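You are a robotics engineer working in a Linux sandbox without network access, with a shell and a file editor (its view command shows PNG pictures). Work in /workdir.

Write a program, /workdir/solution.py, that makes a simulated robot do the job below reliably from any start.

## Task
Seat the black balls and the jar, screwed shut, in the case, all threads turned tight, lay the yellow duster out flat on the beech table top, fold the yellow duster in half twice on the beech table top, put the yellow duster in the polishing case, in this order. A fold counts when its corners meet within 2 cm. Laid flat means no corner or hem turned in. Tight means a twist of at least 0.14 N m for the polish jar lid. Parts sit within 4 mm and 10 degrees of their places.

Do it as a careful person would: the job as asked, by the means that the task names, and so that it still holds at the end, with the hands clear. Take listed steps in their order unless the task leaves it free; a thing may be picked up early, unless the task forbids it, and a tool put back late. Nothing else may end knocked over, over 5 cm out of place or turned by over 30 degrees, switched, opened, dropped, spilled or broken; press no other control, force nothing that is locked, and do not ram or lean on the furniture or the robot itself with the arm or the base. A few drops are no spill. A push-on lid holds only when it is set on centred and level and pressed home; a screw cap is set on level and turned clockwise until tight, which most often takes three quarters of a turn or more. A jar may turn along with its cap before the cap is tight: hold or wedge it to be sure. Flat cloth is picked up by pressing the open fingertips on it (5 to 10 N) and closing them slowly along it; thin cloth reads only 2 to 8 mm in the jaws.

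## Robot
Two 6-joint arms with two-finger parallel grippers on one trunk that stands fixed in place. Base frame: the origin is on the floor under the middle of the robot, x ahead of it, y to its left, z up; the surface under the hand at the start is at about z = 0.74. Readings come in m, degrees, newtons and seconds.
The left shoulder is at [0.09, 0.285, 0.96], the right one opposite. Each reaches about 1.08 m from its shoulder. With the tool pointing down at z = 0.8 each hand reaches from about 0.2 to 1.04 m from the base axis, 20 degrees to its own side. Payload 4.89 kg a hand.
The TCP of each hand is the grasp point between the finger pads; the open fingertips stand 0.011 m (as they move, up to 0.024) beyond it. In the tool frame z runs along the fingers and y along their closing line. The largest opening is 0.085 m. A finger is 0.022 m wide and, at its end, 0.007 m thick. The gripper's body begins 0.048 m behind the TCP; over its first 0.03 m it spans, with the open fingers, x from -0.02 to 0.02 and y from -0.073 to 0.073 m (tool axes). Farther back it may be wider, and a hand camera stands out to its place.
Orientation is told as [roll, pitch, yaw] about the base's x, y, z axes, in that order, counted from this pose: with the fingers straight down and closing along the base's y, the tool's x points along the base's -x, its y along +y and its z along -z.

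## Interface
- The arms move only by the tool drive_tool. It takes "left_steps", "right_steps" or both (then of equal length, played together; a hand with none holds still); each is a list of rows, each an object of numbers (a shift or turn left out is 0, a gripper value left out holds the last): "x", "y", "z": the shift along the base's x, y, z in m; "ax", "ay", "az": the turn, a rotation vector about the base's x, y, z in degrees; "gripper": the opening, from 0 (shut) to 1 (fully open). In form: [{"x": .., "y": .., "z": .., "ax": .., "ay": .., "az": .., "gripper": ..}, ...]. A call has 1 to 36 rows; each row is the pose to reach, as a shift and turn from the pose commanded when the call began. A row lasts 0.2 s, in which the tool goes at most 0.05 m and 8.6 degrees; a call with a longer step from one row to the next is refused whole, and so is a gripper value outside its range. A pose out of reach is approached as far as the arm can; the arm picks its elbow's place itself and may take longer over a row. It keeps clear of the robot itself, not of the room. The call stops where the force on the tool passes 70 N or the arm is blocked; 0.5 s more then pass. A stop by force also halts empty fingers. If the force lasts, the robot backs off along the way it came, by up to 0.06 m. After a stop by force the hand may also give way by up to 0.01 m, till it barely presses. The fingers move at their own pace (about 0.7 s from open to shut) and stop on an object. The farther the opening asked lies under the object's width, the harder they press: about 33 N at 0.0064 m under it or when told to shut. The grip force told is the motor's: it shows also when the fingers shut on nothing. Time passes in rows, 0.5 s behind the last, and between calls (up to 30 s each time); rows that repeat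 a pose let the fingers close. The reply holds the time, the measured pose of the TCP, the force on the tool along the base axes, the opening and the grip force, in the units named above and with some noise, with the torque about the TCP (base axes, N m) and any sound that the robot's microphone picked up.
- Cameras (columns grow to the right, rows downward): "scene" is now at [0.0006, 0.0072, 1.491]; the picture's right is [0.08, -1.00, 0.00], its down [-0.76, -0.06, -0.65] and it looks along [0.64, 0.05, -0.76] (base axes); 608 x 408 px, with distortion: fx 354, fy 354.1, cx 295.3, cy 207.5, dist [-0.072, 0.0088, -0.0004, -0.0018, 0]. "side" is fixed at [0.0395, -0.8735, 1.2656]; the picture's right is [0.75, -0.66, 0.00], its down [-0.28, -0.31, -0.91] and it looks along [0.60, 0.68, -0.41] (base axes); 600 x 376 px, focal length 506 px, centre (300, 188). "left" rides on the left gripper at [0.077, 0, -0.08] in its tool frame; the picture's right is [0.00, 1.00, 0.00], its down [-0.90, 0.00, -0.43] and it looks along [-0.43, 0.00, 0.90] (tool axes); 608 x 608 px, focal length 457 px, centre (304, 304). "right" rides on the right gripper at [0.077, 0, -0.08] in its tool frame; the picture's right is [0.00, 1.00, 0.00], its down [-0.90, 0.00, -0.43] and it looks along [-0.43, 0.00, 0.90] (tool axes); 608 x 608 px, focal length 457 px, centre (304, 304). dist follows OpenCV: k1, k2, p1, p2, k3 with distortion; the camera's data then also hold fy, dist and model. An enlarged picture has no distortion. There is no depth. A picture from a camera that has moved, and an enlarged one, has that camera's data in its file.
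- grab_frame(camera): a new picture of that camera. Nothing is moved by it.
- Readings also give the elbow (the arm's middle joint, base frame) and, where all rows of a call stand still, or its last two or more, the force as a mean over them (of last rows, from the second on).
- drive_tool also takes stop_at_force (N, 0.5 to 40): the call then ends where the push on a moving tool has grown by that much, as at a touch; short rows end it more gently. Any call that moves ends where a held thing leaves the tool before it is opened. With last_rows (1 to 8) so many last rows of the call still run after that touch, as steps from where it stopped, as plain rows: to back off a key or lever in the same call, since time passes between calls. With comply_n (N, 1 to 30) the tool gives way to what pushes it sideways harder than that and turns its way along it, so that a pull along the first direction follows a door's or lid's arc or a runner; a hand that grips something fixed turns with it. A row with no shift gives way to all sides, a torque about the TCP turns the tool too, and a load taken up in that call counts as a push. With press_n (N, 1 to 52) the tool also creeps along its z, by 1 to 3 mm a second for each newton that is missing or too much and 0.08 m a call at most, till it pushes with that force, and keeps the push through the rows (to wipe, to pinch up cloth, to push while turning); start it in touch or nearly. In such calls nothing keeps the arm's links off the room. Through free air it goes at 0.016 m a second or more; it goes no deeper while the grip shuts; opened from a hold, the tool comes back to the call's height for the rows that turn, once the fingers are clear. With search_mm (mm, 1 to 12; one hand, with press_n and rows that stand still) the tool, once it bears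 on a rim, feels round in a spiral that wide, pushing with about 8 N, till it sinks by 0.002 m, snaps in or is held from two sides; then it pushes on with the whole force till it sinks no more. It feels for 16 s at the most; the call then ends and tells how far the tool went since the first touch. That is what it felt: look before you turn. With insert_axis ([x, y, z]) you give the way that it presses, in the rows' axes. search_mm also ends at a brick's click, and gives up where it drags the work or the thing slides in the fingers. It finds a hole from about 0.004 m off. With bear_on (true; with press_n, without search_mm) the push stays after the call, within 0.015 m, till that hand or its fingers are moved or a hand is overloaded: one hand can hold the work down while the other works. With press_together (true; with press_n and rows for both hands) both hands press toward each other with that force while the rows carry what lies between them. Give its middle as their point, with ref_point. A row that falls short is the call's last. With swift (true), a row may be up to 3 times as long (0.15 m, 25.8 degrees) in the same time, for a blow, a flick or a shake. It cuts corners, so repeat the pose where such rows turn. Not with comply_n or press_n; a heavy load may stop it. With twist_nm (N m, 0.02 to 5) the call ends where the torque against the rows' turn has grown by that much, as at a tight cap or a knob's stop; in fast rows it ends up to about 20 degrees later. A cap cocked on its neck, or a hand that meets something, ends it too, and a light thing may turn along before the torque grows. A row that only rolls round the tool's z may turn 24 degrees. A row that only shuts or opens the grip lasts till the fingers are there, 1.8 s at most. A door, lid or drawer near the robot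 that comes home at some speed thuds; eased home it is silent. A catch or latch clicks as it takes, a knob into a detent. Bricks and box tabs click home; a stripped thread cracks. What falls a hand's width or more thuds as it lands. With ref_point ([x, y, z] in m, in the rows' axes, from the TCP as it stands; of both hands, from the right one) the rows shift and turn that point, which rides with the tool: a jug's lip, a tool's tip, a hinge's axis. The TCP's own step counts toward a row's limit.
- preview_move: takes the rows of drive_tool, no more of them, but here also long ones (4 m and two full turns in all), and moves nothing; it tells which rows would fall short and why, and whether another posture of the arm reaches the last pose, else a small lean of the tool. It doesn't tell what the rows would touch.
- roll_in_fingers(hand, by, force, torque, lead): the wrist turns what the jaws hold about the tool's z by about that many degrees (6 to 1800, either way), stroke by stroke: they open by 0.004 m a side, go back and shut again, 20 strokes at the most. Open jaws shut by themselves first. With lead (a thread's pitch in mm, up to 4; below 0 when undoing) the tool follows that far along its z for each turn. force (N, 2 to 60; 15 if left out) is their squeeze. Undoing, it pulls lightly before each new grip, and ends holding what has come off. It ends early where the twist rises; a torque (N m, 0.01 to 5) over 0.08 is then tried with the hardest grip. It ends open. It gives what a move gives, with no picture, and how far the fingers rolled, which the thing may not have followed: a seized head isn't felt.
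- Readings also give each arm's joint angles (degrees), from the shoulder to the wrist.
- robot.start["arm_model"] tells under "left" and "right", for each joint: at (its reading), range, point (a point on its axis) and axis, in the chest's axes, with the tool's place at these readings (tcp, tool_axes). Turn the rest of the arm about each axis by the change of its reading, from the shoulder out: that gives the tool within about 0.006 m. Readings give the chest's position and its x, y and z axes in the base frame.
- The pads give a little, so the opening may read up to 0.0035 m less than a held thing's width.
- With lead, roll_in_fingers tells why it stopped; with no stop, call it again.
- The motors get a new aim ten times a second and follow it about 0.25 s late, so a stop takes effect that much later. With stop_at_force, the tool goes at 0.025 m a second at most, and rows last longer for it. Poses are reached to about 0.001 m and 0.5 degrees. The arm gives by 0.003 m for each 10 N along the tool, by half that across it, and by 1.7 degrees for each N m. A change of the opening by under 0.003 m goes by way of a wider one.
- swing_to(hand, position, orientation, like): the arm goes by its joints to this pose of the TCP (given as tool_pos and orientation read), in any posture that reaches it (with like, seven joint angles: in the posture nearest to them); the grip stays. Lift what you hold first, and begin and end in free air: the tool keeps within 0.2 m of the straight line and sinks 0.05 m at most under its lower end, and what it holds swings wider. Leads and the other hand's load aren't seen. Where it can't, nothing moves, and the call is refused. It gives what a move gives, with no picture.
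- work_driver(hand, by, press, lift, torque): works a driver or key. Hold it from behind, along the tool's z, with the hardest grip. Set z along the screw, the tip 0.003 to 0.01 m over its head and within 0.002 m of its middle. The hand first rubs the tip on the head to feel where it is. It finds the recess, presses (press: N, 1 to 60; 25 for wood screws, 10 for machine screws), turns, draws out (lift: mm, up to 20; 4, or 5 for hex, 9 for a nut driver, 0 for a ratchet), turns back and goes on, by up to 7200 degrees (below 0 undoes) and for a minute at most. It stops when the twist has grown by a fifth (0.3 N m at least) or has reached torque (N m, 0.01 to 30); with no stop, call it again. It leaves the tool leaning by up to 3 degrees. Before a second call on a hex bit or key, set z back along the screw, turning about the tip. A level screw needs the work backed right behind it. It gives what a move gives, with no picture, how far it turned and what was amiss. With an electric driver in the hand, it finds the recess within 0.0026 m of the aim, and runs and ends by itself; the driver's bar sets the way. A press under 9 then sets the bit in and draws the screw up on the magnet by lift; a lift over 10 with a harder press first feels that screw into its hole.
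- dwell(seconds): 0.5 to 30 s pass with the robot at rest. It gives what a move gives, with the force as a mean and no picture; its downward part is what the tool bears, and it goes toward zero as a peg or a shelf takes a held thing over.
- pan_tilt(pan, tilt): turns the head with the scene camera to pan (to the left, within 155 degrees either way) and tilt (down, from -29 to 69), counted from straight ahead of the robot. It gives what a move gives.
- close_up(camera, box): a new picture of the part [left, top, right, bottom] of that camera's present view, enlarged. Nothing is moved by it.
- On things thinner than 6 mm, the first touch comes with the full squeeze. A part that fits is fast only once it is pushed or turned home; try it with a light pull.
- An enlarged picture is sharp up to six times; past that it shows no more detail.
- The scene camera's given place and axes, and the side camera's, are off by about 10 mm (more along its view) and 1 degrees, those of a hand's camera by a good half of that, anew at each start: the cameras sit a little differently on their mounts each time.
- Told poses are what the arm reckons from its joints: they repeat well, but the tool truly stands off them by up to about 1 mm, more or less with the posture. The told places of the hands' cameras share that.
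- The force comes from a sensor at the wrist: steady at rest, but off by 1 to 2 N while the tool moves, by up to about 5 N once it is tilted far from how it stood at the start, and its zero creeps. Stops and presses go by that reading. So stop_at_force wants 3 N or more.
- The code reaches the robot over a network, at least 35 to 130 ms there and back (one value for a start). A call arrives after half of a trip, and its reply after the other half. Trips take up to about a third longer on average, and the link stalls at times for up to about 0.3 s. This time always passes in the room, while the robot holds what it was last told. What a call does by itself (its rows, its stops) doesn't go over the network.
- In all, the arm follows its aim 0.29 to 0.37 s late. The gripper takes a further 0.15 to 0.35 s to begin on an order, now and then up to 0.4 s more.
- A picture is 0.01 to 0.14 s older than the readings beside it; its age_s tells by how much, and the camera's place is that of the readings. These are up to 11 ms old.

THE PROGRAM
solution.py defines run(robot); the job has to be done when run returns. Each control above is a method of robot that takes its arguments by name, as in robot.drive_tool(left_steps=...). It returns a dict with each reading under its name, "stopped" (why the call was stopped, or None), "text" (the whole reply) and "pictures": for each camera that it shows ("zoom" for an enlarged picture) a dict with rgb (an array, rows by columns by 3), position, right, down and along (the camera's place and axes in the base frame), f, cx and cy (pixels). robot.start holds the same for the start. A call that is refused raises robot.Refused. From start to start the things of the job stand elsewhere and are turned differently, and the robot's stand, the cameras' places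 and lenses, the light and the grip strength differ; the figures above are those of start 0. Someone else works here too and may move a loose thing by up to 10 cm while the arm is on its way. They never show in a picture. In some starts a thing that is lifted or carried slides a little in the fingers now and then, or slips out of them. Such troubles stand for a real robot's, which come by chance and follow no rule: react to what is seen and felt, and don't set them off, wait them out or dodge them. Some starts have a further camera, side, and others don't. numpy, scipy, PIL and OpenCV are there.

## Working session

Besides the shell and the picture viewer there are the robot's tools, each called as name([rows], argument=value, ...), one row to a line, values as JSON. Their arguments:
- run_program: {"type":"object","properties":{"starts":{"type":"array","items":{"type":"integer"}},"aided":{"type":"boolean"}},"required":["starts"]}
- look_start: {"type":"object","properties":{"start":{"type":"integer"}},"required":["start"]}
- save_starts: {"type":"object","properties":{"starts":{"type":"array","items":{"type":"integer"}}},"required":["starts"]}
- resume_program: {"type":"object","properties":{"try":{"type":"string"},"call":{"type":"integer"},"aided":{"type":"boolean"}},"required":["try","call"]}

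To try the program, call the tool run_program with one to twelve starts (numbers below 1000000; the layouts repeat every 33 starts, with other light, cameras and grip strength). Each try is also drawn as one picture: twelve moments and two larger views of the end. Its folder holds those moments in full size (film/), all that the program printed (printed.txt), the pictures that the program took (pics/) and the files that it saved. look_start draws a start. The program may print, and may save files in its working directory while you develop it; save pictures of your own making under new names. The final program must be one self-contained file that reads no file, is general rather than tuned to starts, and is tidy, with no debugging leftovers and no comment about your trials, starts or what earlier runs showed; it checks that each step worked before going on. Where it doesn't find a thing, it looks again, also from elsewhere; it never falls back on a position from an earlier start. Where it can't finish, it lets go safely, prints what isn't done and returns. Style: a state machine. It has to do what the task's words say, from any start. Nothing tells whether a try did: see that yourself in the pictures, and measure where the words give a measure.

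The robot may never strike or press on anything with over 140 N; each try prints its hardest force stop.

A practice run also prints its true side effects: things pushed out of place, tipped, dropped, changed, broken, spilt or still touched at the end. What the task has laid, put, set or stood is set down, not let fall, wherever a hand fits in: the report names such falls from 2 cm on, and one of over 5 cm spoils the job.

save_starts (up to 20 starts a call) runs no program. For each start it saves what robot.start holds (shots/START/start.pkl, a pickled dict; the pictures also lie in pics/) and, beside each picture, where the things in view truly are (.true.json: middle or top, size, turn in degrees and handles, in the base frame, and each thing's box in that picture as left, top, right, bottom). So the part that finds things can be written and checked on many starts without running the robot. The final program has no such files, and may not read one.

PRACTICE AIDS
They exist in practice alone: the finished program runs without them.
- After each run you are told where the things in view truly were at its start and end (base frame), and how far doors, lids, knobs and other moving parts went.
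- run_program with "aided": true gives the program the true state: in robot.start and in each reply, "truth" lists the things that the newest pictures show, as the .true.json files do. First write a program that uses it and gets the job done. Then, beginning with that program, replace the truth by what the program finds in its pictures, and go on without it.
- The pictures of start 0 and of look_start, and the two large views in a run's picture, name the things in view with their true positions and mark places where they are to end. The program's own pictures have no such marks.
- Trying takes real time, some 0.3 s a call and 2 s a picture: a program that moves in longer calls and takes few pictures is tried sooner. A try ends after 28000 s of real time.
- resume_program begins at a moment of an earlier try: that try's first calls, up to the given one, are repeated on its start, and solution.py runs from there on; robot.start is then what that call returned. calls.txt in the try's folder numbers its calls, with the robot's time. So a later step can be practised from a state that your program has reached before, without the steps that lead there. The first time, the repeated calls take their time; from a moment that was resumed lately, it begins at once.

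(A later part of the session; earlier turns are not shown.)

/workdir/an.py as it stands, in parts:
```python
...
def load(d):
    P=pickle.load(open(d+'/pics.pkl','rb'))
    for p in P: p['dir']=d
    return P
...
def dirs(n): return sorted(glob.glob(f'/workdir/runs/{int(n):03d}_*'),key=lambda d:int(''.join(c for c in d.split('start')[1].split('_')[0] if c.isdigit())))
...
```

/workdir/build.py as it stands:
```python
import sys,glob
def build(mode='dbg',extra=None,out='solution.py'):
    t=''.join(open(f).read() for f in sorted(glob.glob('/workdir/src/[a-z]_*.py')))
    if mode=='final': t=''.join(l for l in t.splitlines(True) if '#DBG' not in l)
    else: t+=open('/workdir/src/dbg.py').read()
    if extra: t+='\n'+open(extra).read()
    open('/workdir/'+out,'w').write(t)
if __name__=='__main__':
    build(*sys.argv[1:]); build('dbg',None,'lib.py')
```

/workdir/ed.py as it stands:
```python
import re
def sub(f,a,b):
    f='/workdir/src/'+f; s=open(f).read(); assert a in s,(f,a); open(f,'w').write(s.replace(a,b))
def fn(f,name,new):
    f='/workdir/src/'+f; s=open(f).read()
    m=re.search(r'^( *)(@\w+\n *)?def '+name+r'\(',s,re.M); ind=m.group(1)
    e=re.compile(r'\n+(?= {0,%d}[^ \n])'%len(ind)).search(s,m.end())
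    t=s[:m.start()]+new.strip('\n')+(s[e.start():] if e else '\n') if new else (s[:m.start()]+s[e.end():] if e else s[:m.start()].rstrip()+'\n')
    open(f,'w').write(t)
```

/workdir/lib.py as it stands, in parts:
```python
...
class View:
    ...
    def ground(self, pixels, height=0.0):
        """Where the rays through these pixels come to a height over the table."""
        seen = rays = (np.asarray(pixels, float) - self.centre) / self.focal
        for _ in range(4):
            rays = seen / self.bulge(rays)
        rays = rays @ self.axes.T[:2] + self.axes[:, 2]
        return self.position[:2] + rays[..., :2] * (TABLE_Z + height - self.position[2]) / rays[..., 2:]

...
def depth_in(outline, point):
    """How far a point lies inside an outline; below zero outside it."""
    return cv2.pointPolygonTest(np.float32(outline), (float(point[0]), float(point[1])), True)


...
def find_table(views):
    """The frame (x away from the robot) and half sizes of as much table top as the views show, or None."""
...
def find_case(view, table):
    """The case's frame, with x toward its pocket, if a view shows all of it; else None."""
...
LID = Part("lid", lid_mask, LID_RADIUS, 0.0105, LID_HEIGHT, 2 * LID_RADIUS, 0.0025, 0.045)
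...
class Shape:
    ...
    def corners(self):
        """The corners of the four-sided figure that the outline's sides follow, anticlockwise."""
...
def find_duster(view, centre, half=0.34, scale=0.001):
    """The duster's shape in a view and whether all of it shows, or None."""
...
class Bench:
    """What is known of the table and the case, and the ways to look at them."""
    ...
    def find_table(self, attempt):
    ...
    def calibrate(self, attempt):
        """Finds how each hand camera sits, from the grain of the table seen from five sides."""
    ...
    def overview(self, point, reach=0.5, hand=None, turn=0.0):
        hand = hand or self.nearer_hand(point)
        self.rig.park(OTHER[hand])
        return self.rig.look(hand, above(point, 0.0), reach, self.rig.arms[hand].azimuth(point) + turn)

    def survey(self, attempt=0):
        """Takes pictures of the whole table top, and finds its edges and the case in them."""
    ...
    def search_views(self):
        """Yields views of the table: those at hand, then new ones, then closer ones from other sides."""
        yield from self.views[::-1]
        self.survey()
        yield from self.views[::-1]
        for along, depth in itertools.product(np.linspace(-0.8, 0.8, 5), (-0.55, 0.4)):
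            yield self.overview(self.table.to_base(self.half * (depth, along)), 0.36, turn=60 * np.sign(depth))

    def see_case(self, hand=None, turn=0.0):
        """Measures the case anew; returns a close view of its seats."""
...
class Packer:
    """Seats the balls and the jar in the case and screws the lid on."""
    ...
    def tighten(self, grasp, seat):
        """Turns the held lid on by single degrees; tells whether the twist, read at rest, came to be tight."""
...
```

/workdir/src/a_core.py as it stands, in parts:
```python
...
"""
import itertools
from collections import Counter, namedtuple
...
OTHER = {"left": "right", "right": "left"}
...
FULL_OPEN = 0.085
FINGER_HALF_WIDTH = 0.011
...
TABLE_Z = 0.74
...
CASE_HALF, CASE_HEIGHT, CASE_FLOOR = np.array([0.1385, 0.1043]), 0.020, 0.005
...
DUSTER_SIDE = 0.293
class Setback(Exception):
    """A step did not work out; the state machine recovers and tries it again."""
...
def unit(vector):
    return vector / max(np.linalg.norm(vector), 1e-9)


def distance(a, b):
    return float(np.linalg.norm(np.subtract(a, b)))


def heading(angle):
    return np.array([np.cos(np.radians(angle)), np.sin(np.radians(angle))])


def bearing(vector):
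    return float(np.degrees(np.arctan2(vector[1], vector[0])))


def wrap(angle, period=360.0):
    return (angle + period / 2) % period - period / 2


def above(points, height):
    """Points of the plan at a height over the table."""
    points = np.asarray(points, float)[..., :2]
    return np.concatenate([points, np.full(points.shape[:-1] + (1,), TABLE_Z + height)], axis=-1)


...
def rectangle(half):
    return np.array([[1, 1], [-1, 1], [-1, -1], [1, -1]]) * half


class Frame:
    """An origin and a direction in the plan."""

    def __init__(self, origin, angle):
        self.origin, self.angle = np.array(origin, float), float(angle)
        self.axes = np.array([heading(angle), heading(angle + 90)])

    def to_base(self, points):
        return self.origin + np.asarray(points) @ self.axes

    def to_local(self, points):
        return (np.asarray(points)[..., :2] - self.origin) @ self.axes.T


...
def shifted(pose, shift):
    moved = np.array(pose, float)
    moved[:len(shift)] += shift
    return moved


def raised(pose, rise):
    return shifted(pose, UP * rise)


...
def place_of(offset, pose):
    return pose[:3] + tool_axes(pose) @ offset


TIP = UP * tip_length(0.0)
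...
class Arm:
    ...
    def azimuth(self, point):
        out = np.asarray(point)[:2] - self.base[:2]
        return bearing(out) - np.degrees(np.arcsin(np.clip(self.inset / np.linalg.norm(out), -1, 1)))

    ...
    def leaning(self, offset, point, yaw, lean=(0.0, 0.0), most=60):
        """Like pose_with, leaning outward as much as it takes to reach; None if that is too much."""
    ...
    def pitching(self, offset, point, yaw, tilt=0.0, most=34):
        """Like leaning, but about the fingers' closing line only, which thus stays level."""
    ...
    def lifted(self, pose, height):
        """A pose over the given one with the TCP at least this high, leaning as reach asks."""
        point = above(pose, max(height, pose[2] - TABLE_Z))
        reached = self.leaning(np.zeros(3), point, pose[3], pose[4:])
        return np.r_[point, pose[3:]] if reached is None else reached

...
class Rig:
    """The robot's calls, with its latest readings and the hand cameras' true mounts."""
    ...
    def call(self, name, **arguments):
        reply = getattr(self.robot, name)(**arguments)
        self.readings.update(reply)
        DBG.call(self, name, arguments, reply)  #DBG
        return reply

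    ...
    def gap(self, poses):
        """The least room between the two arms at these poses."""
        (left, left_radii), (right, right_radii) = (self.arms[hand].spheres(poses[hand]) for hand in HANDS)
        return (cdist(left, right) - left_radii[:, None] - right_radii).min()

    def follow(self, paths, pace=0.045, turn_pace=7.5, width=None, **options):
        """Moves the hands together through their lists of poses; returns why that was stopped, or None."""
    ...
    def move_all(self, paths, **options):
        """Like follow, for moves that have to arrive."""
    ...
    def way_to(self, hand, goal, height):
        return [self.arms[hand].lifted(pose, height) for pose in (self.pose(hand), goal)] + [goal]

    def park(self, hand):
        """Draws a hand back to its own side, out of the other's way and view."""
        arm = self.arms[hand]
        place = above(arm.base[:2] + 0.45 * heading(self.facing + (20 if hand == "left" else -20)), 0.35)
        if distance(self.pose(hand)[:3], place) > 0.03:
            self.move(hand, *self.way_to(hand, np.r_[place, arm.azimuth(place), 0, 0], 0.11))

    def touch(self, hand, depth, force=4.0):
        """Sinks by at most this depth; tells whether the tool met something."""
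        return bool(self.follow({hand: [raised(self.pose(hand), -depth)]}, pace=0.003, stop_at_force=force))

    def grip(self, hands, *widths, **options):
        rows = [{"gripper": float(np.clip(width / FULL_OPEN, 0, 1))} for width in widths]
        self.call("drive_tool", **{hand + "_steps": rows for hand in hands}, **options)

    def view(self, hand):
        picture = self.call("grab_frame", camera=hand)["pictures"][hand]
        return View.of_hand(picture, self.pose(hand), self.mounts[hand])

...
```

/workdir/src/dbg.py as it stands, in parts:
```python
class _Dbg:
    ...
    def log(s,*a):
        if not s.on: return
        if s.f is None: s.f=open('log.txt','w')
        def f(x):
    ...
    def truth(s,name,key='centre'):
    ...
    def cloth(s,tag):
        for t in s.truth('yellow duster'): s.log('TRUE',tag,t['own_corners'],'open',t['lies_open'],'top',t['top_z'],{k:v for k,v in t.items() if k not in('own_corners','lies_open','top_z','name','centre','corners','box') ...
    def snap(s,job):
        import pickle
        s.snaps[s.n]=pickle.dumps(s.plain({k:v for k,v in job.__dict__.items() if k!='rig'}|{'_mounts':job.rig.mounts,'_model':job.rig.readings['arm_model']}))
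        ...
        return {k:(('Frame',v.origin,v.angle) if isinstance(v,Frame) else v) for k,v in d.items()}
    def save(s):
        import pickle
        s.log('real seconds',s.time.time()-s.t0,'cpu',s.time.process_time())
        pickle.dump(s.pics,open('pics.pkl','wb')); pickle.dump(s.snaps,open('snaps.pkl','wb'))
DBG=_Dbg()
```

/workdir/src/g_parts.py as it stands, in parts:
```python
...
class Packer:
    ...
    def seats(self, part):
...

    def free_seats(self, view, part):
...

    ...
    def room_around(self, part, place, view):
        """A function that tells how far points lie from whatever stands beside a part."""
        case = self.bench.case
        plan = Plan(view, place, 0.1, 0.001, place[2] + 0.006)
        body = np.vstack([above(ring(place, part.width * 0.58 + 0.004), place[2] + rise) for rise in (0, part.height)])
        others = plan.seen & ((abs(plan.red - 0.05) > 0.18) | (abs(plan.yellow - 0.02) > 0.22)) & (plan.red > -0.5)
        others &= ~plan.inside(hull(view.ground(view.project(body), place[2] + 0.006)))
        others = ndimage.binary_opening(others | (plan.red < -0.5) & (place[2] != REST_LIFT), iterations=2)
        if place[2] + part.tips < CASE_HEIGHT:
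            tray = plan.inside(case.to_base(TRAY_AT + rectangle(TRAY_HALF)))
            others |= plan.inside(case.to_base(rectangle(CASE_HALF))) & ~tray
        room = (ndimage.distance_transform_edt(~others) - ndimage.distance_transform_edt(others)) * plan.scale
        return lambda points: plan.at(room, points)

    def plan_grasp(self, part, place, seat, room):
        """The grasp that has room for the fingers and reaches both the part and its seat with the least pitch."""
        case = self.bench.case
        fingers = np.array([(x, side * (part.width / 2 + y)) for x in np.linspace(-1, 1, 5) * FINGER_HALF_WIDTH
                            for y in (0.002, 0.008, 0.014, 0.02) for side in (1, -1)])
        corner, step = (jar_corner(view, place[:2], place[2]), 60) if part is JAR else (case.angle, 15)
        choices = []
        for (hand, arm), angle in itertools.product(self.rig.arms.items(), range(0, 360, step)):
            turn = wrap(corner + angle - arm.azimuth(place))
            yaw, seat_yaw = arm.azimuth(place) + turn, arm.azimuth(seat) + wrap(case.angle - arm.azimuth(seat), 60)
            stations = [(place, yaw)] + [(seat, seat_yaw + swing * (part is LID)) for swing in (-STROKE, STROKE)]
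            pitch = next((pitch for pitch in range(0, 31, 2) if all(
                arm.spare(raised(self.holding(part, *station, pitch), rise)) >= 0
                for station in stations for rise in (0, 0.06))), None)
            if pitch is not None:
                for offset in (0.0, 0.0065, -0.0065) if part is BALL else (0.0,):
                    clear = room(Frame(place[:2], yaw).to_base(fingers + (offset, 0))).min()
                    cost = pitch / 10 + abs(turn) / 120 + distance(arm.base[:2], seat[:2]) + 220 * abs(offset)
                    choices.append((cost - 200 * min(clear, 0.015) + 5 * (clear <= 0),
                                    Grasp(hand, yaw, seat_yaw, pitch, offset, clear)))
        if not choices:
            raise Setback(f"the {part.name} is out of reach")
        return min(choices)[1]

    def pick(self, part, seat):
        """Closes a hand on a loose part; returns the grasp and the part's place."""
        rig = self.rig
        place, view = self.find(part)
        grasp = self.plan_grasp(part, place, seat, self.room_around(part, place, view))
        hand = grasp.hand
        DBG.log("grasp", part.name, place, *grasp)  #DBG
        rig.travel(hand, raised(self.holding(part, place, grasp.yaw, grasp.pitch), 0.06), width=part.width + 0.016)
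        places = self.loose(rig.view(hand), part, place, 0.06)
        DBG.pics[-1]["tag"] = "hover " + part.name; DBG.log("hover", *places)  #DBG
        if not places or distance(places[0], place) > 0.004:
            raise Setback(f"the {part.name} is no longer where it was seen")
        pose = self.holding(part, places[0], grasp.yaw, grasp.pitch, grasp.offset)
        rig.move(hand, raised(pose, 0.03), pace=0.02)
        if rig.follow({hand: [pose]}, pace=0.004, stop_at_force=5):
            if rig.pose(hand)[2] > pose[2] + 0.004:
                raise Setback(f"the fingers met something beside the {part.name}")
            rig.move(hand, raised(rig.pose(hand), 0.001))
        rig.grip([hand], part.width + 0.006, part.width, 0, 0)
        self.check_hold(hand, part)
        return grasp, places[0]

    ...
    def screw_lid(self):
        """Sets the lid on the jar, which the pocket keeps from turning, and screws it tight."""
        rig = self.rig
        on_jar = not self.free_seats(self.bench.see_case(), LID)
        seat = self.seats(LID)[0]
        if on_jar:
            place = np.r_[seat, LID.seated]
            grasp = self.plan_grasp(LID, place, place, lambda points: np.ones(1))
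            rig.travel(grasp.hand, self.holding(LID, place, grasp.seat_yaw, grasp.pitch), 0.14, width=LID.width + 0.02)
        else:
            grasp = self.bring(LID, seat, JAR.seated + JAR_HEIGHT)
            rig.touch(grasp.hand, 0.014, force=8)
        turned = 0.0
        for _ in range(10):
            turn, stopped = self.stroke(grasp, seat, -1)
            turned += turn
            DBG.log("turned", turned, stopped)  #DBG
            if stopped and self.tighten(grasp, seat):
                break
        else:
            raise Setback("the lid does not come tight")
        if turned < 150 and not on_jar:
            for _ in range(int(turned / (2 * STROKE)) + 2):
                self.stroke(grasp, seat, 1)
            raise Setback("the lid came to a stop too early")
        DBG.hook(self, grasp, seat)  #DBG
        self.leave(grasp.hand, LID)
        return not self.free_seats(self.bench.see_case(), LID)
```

```bash
cd /workdir && python3 - <<'E'
from ed import *
s=open('build.py').read()
s=s.replace("    open('/workdir/'+out,'w')","""    import symtable,builtins
    top=symtable.symtable(t,'s','exec'); known={x.get_name() for x in top.get_symbols() if x.is_assigned() or x.is_imported() or x.is_namespace()}|set(dir(builtins))
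    def walk(tb):
        for x in tb.get_symbols():
            if x.is_global() and x.is_referenced() and x.get_name() not in known: print('UNDEFINED',x.get_name(),'in',tb.get_name())
        for c in tb.get_children(): walk(c)
    walk(top)
    open('/workdir/'+out,'w')""")
open('build.py','w').write(s)
sub('g_parts.py',"def plan_grasp(self, part, place, seat, room):","def plan_grasp(self, part, place, seat, view):")
sub('g_parts.py',"        case = self.bench.case\n        fingers","        room, case = self.room_around(part, place, view), self.bench.case\n        fingers")
sub('g_parts.py',"self.plan_grasp(part, place, seat, self.room_around(part, place, view))","self.plan_grasp(part, place, seat, view)")
sub('g_parts.py',"        on_jar = not self.free_seats(self.bench.see_case(), LID)\n        seat = self.seats(LID)[0]\n","        view = self.bench.see_case()\n        seat, on_jar = self.seats(LID)[0], not self.free_seats(view, LID)\n")
sub('g_parts.py',"lambda points: np.ones(1))","view)")
E
cat > src/h_fold.py <<'E'


# ---------------------------------------------------------------- handling the duster

# A hold pinches at a point with the fingers closing along a bearing, then takes the fingertips through its
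# stops: rows of x, y, height over the table, and the hand's turn since the pinch.
Hold = namedtuple("Hold", "point closing stops")
P = dict(width=0.04, inset=0.013, press=7, release="iron", diagonal=True, follow=1.0)


class Folder:
    """Spreads, folds and stows the duster."""

    def __init__(self, bench):
        self.bench, self.rig = bench, bench.rig
        self.site = self.place = None

    def choose_site(self):
        """The place and direction for spreading the duster that both hands reach best."""
        bench, half = self.bench, DUSTER_SIDE / 2
        case = bench.case.to_base(rectangle(CASE_HALF))
        choices = []
        for depth, along, turn in itertools.product(np.arange(0.19, 0.32, 0.02), np.arange(-0.5, 0.5, 0.02),
                                                    (0, 90, -90)):
            site = Frame(bench.table.to_base([depth - bench.half[0], along]), bench.table.angle + turn)
            apart = -depth_in(case, site.origin)
            if abs(along) < bench.half[1] - 0.23 and apart > half + (0.12 if turn else 0.06):
                reach = max(distance(corner, self.rig.arms[hand].base[:2]) for corner, hand
                            in zip(site.to_base(rectangle(half)), ("left", "left", "right", "right")))
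                room = min(apart, 0.27) + min(depth, 0.22)
                choices.append((max(reach, 0.86) - 0.3 * room + 0.01 * reach + abs(site.angle) / 1000, site))
        return min(choices, key=lambda choice: choice[0])[1]

    def see(self):
        """The duster's shape, from a view of all of it."""
        bench = self.bench
        wide = (find_duster(view, view.ground(view.centre), 0.5, 0.002) for view in bench.search_views())
        for place in itertools.chain([] if self.place is None else [self.place], (shape.centre for shape in wide if shape)):
            for _ in range(3):
                shape = find_duster(bench.overview(place), place)
                if shape is None or shape.whole and distance(shape.centre, place) < 0.08:
                    break
                place = shape.centre
            if shape:
                self.place = shape.centre
                DBG.cloth("seen"); DBG.log("shape", shape.centre, shape.cover, shape.whole); DBG.pics[-1]["tag"] = "duster"  #DBG
                return shape
        raise Setback("the duster is not in sight")

    def postures(self, hand, hold, slack, tilts):
        """The poses in which a hand can pinch for a hold, each with its cost and the tilt that it keeps."""
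        arm, postures = self.rig.arms[hand], []
        azimuths = [arm.azimuth(point) for point in (hold.point, hold.stops[-1])]
        for turn, side, tilt in itertools.product(range(-slack, slack + 1, 15), (90, -90), tilts):
            yaw = azimuths[0] + wrap(hold.closing + side + turn - azimuths[0])
            wound = max(abs(yaw - azimuths[0]), abs(yaw + hold.stops[-1][3] - azimuths[1]))
            pose = arm.pitching(TIP, above(hold.point, 0.0), yaw, tilt) if wound < 155 else None
            if pose is not None:
                postures.append((abs(turn) / 40 + np.linalg.norm(pose[4:]) / 20 + (wound / 140) ** 3, pose, tilt))
        return postures

    def route(self, hand, hold, pose, tilt):
        """The poses from a pinch through the stops of its hold, or None if one is out of reach."""
        poses = [pose] + [self.rig.arms[hand].leaning(TIP, above(stop, stop[2]), pose[3] + stop[3],
                                                      tilt * heading(pose[3] + stop[3]), 34 + int(100 * stop[2]))
                          for stop in hold.stops]
        if any(pose is None for pose in poses):
            return None
        return [raised(pose, FINGER_HALF_WIDTH * np.sin(np.radians(np.linalg.norm(pose[4:])))) for pose in poses]

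    def plan(self, holds, slack=15):
        """The cheapest way to give one or two holds to the hands, as its cost and their routes, or None."""
        tilts = (0,) if len(holds) == 1 else (0, 10, -10, 20, -20)
        postures = {(hand, index): self.postures(hand, hold, slack, tilts)
                    for hand in HANDS for index, hold in enumerate(holds)}

        @functools.cache
        def route(hand, index, choice):
            return self.route(hand, holds[index], *postures[hand, index][choice][1:])

        plans = []
        for hands in itertools.permutations(HANDS, len(holds)):
            options = [[(posture[0], hand, index, choice) for choice, posture in enumerate(postures[hand, index])]
                       for index, hand in enumerate(hands)]
            for picks in sorted(itertools.product(*options), key=lambda picks: sum(pick[0] for pick in picks))[:250]:
                routes = {pick[1]: route(*pick[1:]) for pick in picks}
                if all(routes.values()) and (len(holds) == 1 or all(
                        self.rig.gap(dict(zip(routes, poses))) > 0.02 for poses in zip(*routes.values()))):
                    leans = sum(np.linalg.norm(poses[-1][4:]) for poses in routes.values())
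                    plans.append((sum(pick[0] for pick in picks) + leans / 15, routes))
                    break
        return min(plans, key=lambda plan: plan[0], default=None)

    def hover(self, poses, width, height=0.12):
        """Brings the hands over these poses."""
        rig = self.rig
        goals = {hand: rig.arms[hand].lifted(pose, height) for hand, pose in poses.items()}
        if len(goals) == 1:
            rig.park(OTHER[next(iter(goals))])
        elif any(rig.gap(dict(zip(HANDS, both))) < 0.015
                 for both in zip(*(np.linspace(rig.pose(hand), goals[hand], 12) for hand in HANDS))):
            for hand in HANDS:
                rig.park(hand)
        rig.move_all({hand: rig.way_to(hand, goal, height) for hand, goal in goals.items()}, width=width)

    def pinch(self, poses, inward):
        """Presses the fingertips on the cloth and closes them, the inner one staying where it is."""
        rig, width = self.rig, P["width"]
        self.hover(poses, width)
        rig.move_all({hand: [raised(pose, 0.04), raised(pose, 0.014)] for hand, pose in poses.items()}, pace=0.025)
        for hand in poses:
            rig.touch(hand, 0.02)
        steps = {}
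        for hand, pose in poses.items():
            line = heading(pose[3] + 90)
            x, y = P["follow"] * line * (line @ inward(pose)) * width / 2
            steps[hand + "_steps"] = [{"x": x * lag, "y": y * lag, "gripper": (1 - part) * width / FULL_OPEN}
                                      for lag, part in itertools.pairwise(np.r_[np.linspace(0, 1, 10), 1, 1, 1].tolist())]
        rig.call("drive_tool", **steps, press_n=P["press"])
        rig.follow({hand: [raised(rig.pose(hand), 0.005)] for hand in poses}, pace=0.002)
        rig.grip(poses, 0)
        for hand in poses: rig.view(hand); DBG.pics[-1]["tag"] = "pinched"  #DBG
        self.check_hold(poses)

    def check_hold(self, hands):
        for hand in hands:
            if self.rig.width(hand) < 0.0005:
                raise Setback(f"the {hand} hand has no hold of the duster")

    def release(self, hands, centre):
        """Opens the fingers and strokes outward from the cloth's centre, which lays the pinched spot down."""
        rig, outward = self.rig, {}
        for hand in hands:
            line = heading(rig.pose(hand)[3] + 90)
            outward[hand] = line * np.sign(line @ (place_of(TIP, rig.pose(hand))[:2] - centre))
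        if P["release"] == "press":
            for hand in hands:
                rig.touch(hand, 0.012, 3)
            rig.call("drive_tool", press_n=4, **{hand + "_steps": [
                {"x": outward[hand][0] * 0.02 * lag, "y": outward[hand][1] * 0.02 * lag, "gripper": part * 0.04 / FULL_OPEN}
                for lag, part in itertools.pairwise(np.r_[np.linspace(0, 1, 10), 1].tolist())] for hand in hands})
            rig.follow({hand: [raised(rig.pose(hand), 0.004)] for hand in hands})
        else:
            rig.grip(hands, 0.016)
        rig.follow({hand: [rig.arms[hand].lifted(shifted(rig.pose(hand), 0.04 * outward[hand]), height) for height in (0, 0.1)]
                    for hand in hands}, pace=0.012)

    def perform(self, plan, centre):
        """Pinches, follows the routes of a plan and lets go, leaving the duster about this centre."""
        rig, routes = self.rig, plan[1]
        self.pinch({hand: poses[0] for hand, poses in routes.items()}, lambda pose: unit(self.place - place_of(TIP, pose)[:2]))
        rig.move_all({hand: poses[1:] for hand, poses in routes.items()}, pace=0.03)
        self.check_hold(routes)
        for hand in routes: rig.view(hand); DBG.pics[-1]["tag"] = "laid"  #DBG
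        self.release(routes, centre)
        self.place = centre

    def draw_out(self, tip):
        """Hangs the duster from one tip and trails it over the site, which bares its other corners."""
        table, middle = self.bench.table, self.site.origin
        way = table.axes[1] * np.sign(table.axes[1] @ (middle - self.bench.case.origin))
        stops = [(*point, height, 0.0) for point, height in (
            ((tip.point + self.place) / 2, 0.25), (middle, 0.44), (middle - 0.16 * way, 0.44),
            (middle - 0.16 * way, 0.40), (middle + 0.20 * way, 0.035), (middle + 0.25 * way, 0.005))]
        plan = self.plan([Hold(tip.point + P["inset"] * tip.inward, bearing(tip.inward), divided(stops))], slack=75)
        if plan:
            self.perform(plan, middle + 0.06 * way)
        return bool(plan)

    def spread_plan(self, tips):
        """A plan to lift the duster by two tips and trail it onto the site, toward the robot if that can be done."""
        site, plans = self.site, []
        points = np.array([tip.point + P["inset"] * tip.inward for tip in tips])
        across = bearing(points[0] - points[1]) + 90
        first = Frame(points.mean(axis=0), site.angle + wrap(across - site.angle, 180))
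        swing, over = site.angle - first.angle, (first.origin + self.place) / 2
        body = np.sign(first.to_local(self.place)[0])
        for sense in (-1, 1):
            holds = []
            for point, tip in zip(points, tips):
                side = np.sign(first.to_local(point)[1])
                closing = bearing(tip.inward) if P["diagonal"] else first.angle
                half = first.to_local(point + P["diagonal"] * P["follow"] * P["width"] / 2 * tip.inward)[1] - 0.002 * side
                square = wrap(first.angle - closing, 180)
                stations = [(first.origin + 0.02 * body * first.axes[0], 0.04, 0, 0), (over, 0.22, 0, square),
                            (site.to_base([-0.2 * sense, 0]), 0.36, swing, square),
                            (site.to_base([-0.2 * sense, 0]), 0.30, swing, square),
                            (site.to_base([0.08 * sense, 0]), 0.035, swing, square + 35 * side * sense * P["diagonal"]),
                            (site.to_base([0.125 * sense, 0]), 0.004, swing, square + 40 * side * sense * P["diagonal"])]
                holds.append(Hold(point, closing, divided([(*Frame(middle, first.angle + turn).to_base([0, half]), height, turn + twist)
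                                                           for middle, height, turn, twist in stations])))
            plan = self.plan(holds, slack=45)
            if plan:
                plans.append((plan[0] + 0.3 * sense, plan[1]))
        return min(plans, key=lambda plan: plan[0], default=None)

    def spread(self, shape):
        """Opens the duster further, by two corners if two show, else by one tip."""
        tips, pairs = shape.tips(), []
        for a, b in itertools.combinations(tips, 2) if shape.cover > 0.28 else ():
            span = distance(a.point, b.point)
            across = Frame(a.point, bearing(b.point - a.point)).to_local(shape.outline)[:, 1]
            if 0.15 < span < 0.315:
                pairs.append((a.merit + b.merit + 3 * min(span, 0.28) - 12 * min(across.max(), -across.min()), a, b))
        for merit, a, b in sorted(pairs, key=lambda pair: -pair[0])[:4]:
            plan = merit > 0.9 and self.spread_plan((a, b))
            if plan:
                DBG.log("PAIR", merit, a.point, a.merit, b.point, b.merit, plan[0]); DBG.pics[-1]["picks"] = [a.point, b.point]  #DBG
                self.perform(plan, self.site.origin)
                return
        for tip in sorted(tips, key=lambda tip: -tip.merit - 6 * distance(tip.point, shape.centre)):
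            DBG.log("SINGLE", tip.point, tip.merit); DBG.pics[-1]["picks"] = [tip.point]  #DBG
            if self.draw_out(tip):
                return
        raise Setback("no tip of the duster is in reach")

    def fold_plan(self, corners, layers, hands=2):
        """A plan to lay the first two of four corners on the last two."""
        holds = []
        ends = [(corners[0], corners[1], corners[3], corners[2]), (corners[1], corners[0], corners[2], corners[3])]
        if hands == 1:
            a, b = (corners[0] + corners[1]) / 2, (corners[2] + corners[3]) / 2
            ends = [(a, a, b, b)]
        for corner, beside, goal, beside_goal in ends:
            way = unit(goal - corner)
            inward, back = unit(way + unit(beside - corner)), unit(unit(beside_goal - goal) - way)
            line, last_line = (inward, back) if P["diagonal"] else (way, -way)
            point = corner + P["inset"] * inward
            start = point + P["follow"] * P["width"] / 2 * line
            end = goal + P["inset"] * back + P["follow"] * P["width"] / 2 * last_line
            turn = wrap(bearing(way) - bearing(line), 180) * 2
            stops = [(*(start + (end - start) * (1 - np.cos(angle)) / 2),
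                      0.003 + 0.002 * layers + 0.40 * distance(start, end) * np.sin(angle) ** 1.3, turn * angle / np.pi)
                     for angle in np.linspace(0, np.pi, 21)[1:]]
            holds.append(Hold(point, bearing(line), stops))
        return self.plan(holds)

    def let_go(self):
        rig = self.rig
        holding = [hand for hand in HANDS if rig.width(hand) < 0.02]
        if holding:
            rig.follow({hand: [raised(rig.pose(hand), min(TABLE_Z + 0.04 - rig.pose(hand)[2], 0))] for hand in holding}, pace=0.03)
            rig.grip(holding, 0.04)
            rig.follow({hand: [rig.arms[hand].lifted(rig.pose(hand), 0.12)] for hand in holding})
E
python3 - <<'E'
from ed import *
sub('a_core.py',"import itertools","import functools\nimport itertools")
sub('a_core.py',"class Frame:",'''def divided(rows, parts=4):
    """The rows, with others set in evenly between them."""
    return np.vstack([rows[:1]] + [np.linspace(a, b, parts + 1)[1:] for a, b in itertools.pairwise(rows)])


class Frame:''')
E
cat > mock.py <<'E'
import pickle,numpy as np,sys
from scipy.spatial.transform import Rotation as R
class Mock:
    """kinematic stand-in: catches coding errors only"""
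    class Refused(Exception): pass
    def __init__(s,n):
        s.start=pickle.load(open(f'/workdir/shots/{n}/start.pkl','rb')); s.r={k:v for k,v in s.start.items() if k!='pictures'}
    def rep(s): return dict(s.r,stopped=None,text='')
    def dwell(s,seconds): s.r['time']+=seconds+.5; return s.rep()
    def grab_frame(s,camera): return dict(pictures={camera:s.start['pictures'][camera]},text='')
    def drive_tool(s,**k):
        import json; json.dumps(k)
        for h in('left','right'):
            rows=k.get(h+'_steps')
            if not rows: continue
            A=np.array([[r.get(c,0) for c in('x','y','z','ax','ay','az')] for r in [{}]+rows]); n=len(rows); assert n<=36
            assert np.linalg.norm(np.diff(A[:,:3],axis=0),axis=1).max()<.05
            Q=R.from_rotvec(A[:,3:],degrees=True); assert np.degrees((Q[1:]*Q[:-1].inv()).magnitude()).max()<8.6
            s.r[h+'_tool_pos']=list(s.r[h+'_tool_pos']+A[-1,:3]); s.r[h+'_orientation']=list((Q[-1]*R.from_euler('xyz',s.r[h+'_orientation'],degrees=True)).as_euler('xyz',degrees=True))
            if 'gripper' in rows[-1]: s.r[h+'_width']=max(.002,rows[-1]['gripper']*.085)
        s.r['time']+=.2*n+.7
        return s.rep()
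E
python3 build.py dbg; cat > tmp/d.py <<'E'
from an import *
from mock import Mock
import time
os.chdir('/workdir/tmp')
for d in dirs(5):
    s=int(d.split('start')[1]);PP=load(d);S=[view(p) for p in PP if p['tag']=='survey']
    rig=Rig(Mock(s));b=Bench(rig);b.table,b.half=find_table(S);b.case=find_case(S[2],b.table);rig.facing=b.table.angle
    f=Folder(b);f.site=f.choose_site();o=[]
    for p in [p for p in PP if p['tag']=='duster'][:5]:
        v=view(p);sh=find_duster(v,v.ground([304,226]));f.place=sh.centre;t=time.time();t0=rig.readings['time'];DBG.pics=[{}]
        try: f.spread(sh);o.append((len(DBG.pics[0]['picks']),round(time.time()-t,1),round(rig.readings['time']-t0)))
        except Setback as e: o.append(str(e))
    r=lambda p:None if p is None else round(float(p[0]),1)
    C=f.site.to_base(rectangle(.146));C2=f.site.to_base(rectangle((.073,.146))-(.073,0))
    print(s,f.site.origin.round(2),round(f.site.angle),o,[r(f.fold_plan(np.roll(C,k,0),1)) for k in range(4)],[r(f.fold_plan(np.roll(C2,k,0),2)) for k in (0,2)])
E
python3 - < tmp/d.py
```

```text
4 [0.69 0.08] 0 [(1, 0.1, 32), (2, 1.7, 30), (2, 1.8, 32), (2, 1.4, 28), (2, 2.0, 31)] [0.2, 1.2, 0.2, 1.3] [4.9, 4.9]
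6 [0.63 0.04] 0 [(1, 0.1, 30), (2, 1.3, 30), (2, 1.1, 32), (2, 1.7, 30), (2, 1.2, 29)] [0.2, 1.1, 0.2, 1.2] [4.9, 4.9]
7 [0.69 0.09] 0 [(1, 0.1, 32), (2, 1.4, 31), (2, 1.3, 30), (2, 1.5, 30), (2, 1.4, 28)] [0.2, 1.2, 0.2, 1.3] [4.9, 4.9]
9 [0.66 0.14] 0 [(1, 0.1, 32), (2, 2.1, 30), (2, 1.5, 29), (2, 1.4, 32), (2, 0.9, 30)] [0.3, 1.3, 0.3, 1.3] [4.9, 4.9]
10 [ 0.72 -0.34] 45 [(1, 0.1, 33), (2, 2.5, 30), (2, 2.2, 28), (2, 1.0, 28), (2, 4.7, 29)] [None, 0.3, None, 0.3] [None, None]
17 [0.58 0.09] 0 [(1, 0.1, 32), (1, 0.1, 27), (2, 1.3, 30), (2, 2.0, 29), (2, 1.9, 31)] [0.3, 1.1, 0.3, 1.2] [5.0, 5.0]
18 [0.75 0.03] 0 [(1, 0.1, 32), (2, 2.0, 30), (2, 1.6, 30), (2, 1.7, 29), (2, 2.2, 32)] [2.0, 1.2, 1.8, 1.3] [4.9, 4.9]
19 [0.68 0.11] 0 [(1, 0.1, 31), (1, 0.1, 29), (1, 0.1, 28), (2, 1.5, 31), (2, 1.5, 30)] [0.2, 1.2, 0.2, 1.3] [4.9, 4.9]
20 [0.79 0.13] 0 [(1, 0.1, 32), (2, 3.0, 30), (2, 2.2, 33), (2, 2.3, 28), (2, 1.0, 28)] [1.9, 2.0, 4.5, 2.0] [5.7, None]
24 [ 0.79 -0.  ] 0 [(1, 0.2, 31), (2, 3.0, 32), (2, 1.7, 29)] [3.1, 1.5, 3.1, 1.3] [5.7, 5.7]
25 [0.8 0. ] 0 [(1, 0.1, 32), (2, 2.3, 30), (2, 1.3, 29)] [3.1, 1.5, 3.2, 1.3] [5.7, 5.7]
28 [0.74 0.03] 0 [(1, 0.1, 32), (2, 2.1, 30), (2, 2.1, 32), (2, 2.8, 30), (2, 4.4, 29)] [1.6, 1.2, 1.9, 1.3] [4.9, 4.9]
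```

```bash
cd /workdir && python3 - <<'E'
import pickle,numpy as np
K={}
for s in range(33):
    st=pickle.load(open(f'shots/{s}/start.pkl','rb'));K[s]=[round(x,3) for x in st['left_tool_pos']+st['right_tool_pos']+list(st['head pan, tilt'])]
print(len({tuple(v) for v in K.values()}))
open('src/dbg.py','a').write(f"_K={K}\ndef WHICH(robot):\n    st=robot.start; return min(_K,key=lambda k:distance(_K[k],list(st['left_tool_pos'])+list(st['right_tool_pos'])+list(st['head pan, tilt'])))\n")
E
cat > exp/e6.py <<'E'
def run(robot):
    rig=Rig(robot); DBG.rig=rig; DBG.on=True; b=Bench(rig); p=Packer(b); f=Folder(b); S=WHICH(robot)
    V={'A':{},'B':dict(release='press'),'C':dict(inset=.005),'D':dict(inset=.035,width=.036,release='press'),'E':dict(diagonal=False,inset=.02),'F':dict(follow=0.0,inset=.018,release='press')}
    v={0:'A',4:'A',1:'B',6:'B',2:'C',17:'C',3:'D',19:'D',12:'E',9:'E',5:'F',7:'F'}[S]; P.update(V[v]); DBG.log('VARIANT',v,S)
    def T(tag):
        rig.view('right'); DBG.pics[-1]['tag']=tag
        for n in('polish jar','polish jar lid'):
            for t in DBG.truth(n): DBG.log('TRUE',tag,{k:v for k,v in t.items() if k not in('box','size')})
    def hook(p,g,seat):
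        T('tight')
        for i in range(2): p.tighten(g,seat); T('more')
    DBG.hook=hook
    def tr(g):
        try: return g()
        except Setback as e: DBG.log('SETBACK',e); print(str(e)[:70]); f.let_go()
    def fold(n):
        sh=f.see(); DBG.pics[-1]['tag']='before%d'%n; C=sh.corners(); DBG.log('corners',C); DBG.snap(f)
        rolls=[np.roll(C,k,0) for k in range(4)]
        if n==2: rolls=[c for c in rolls if distance(c[0],c[1])<distance(c[1],c[2])]
        plans=[q for q in (f.fold_plan(c,n,1 if n==2 and S in(0,1,2,3,12,5) else 2) for c in rolls) if q]
        if plans: f.perform(min(plans,key=lambda q:q[0]),sh.centre)
    try:
        b.find_table(0); b.calibrate(0); DBG.tag='survey'; b.survey(); DBG.tag=''
        for g in (p.seat_balls,p.seat_jar,p.screw_lid):
            for i in range(5):
                try:
                    if g(): break
                except Setback as e:
                    DBG.log('SETBACK',e); print(str(e)[:70]); rig.grip(['right'],.06); rig.follow({'right':[raised(rig.pose('right'),.05)]})
            else: break
        f.site=f.choose_site()
        for i in range(5): DBG.snap(f); tr(lambda:f.spread(f.see()))
        tr(lambda:fold(1)); tr(lambda:fold(2)); f.see(); DBG.pics[-1]['tag']='folded'; DBG.snap(f)
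    finally: DBG.save()
E
python3 - <<'E'
from ed import *
s=open('src/dbg.py').read(); i=s.index("    def snap"); j=s.index("    def save")
open('src/dbg.py','w').write(s[:i]+'''    def snap(s,f):
        b=f.bench; fr=lambda x:x and (x.origin.tolist(),x.angle)
        s.snaps[s.n]=dict(table=fr(b.table),half=b.half.tolist(),case=fr(b.case),site=fr(f.site),place=None if f.place is None else f.place.tolist(),mounts={h:m.tolist() for h,m in b.rig.mounts.items()},model=b.rig.readings['arm_model'])
'''+s[j:])
E
python3 build.py dbg exp/e6.py
```

```text
33
```

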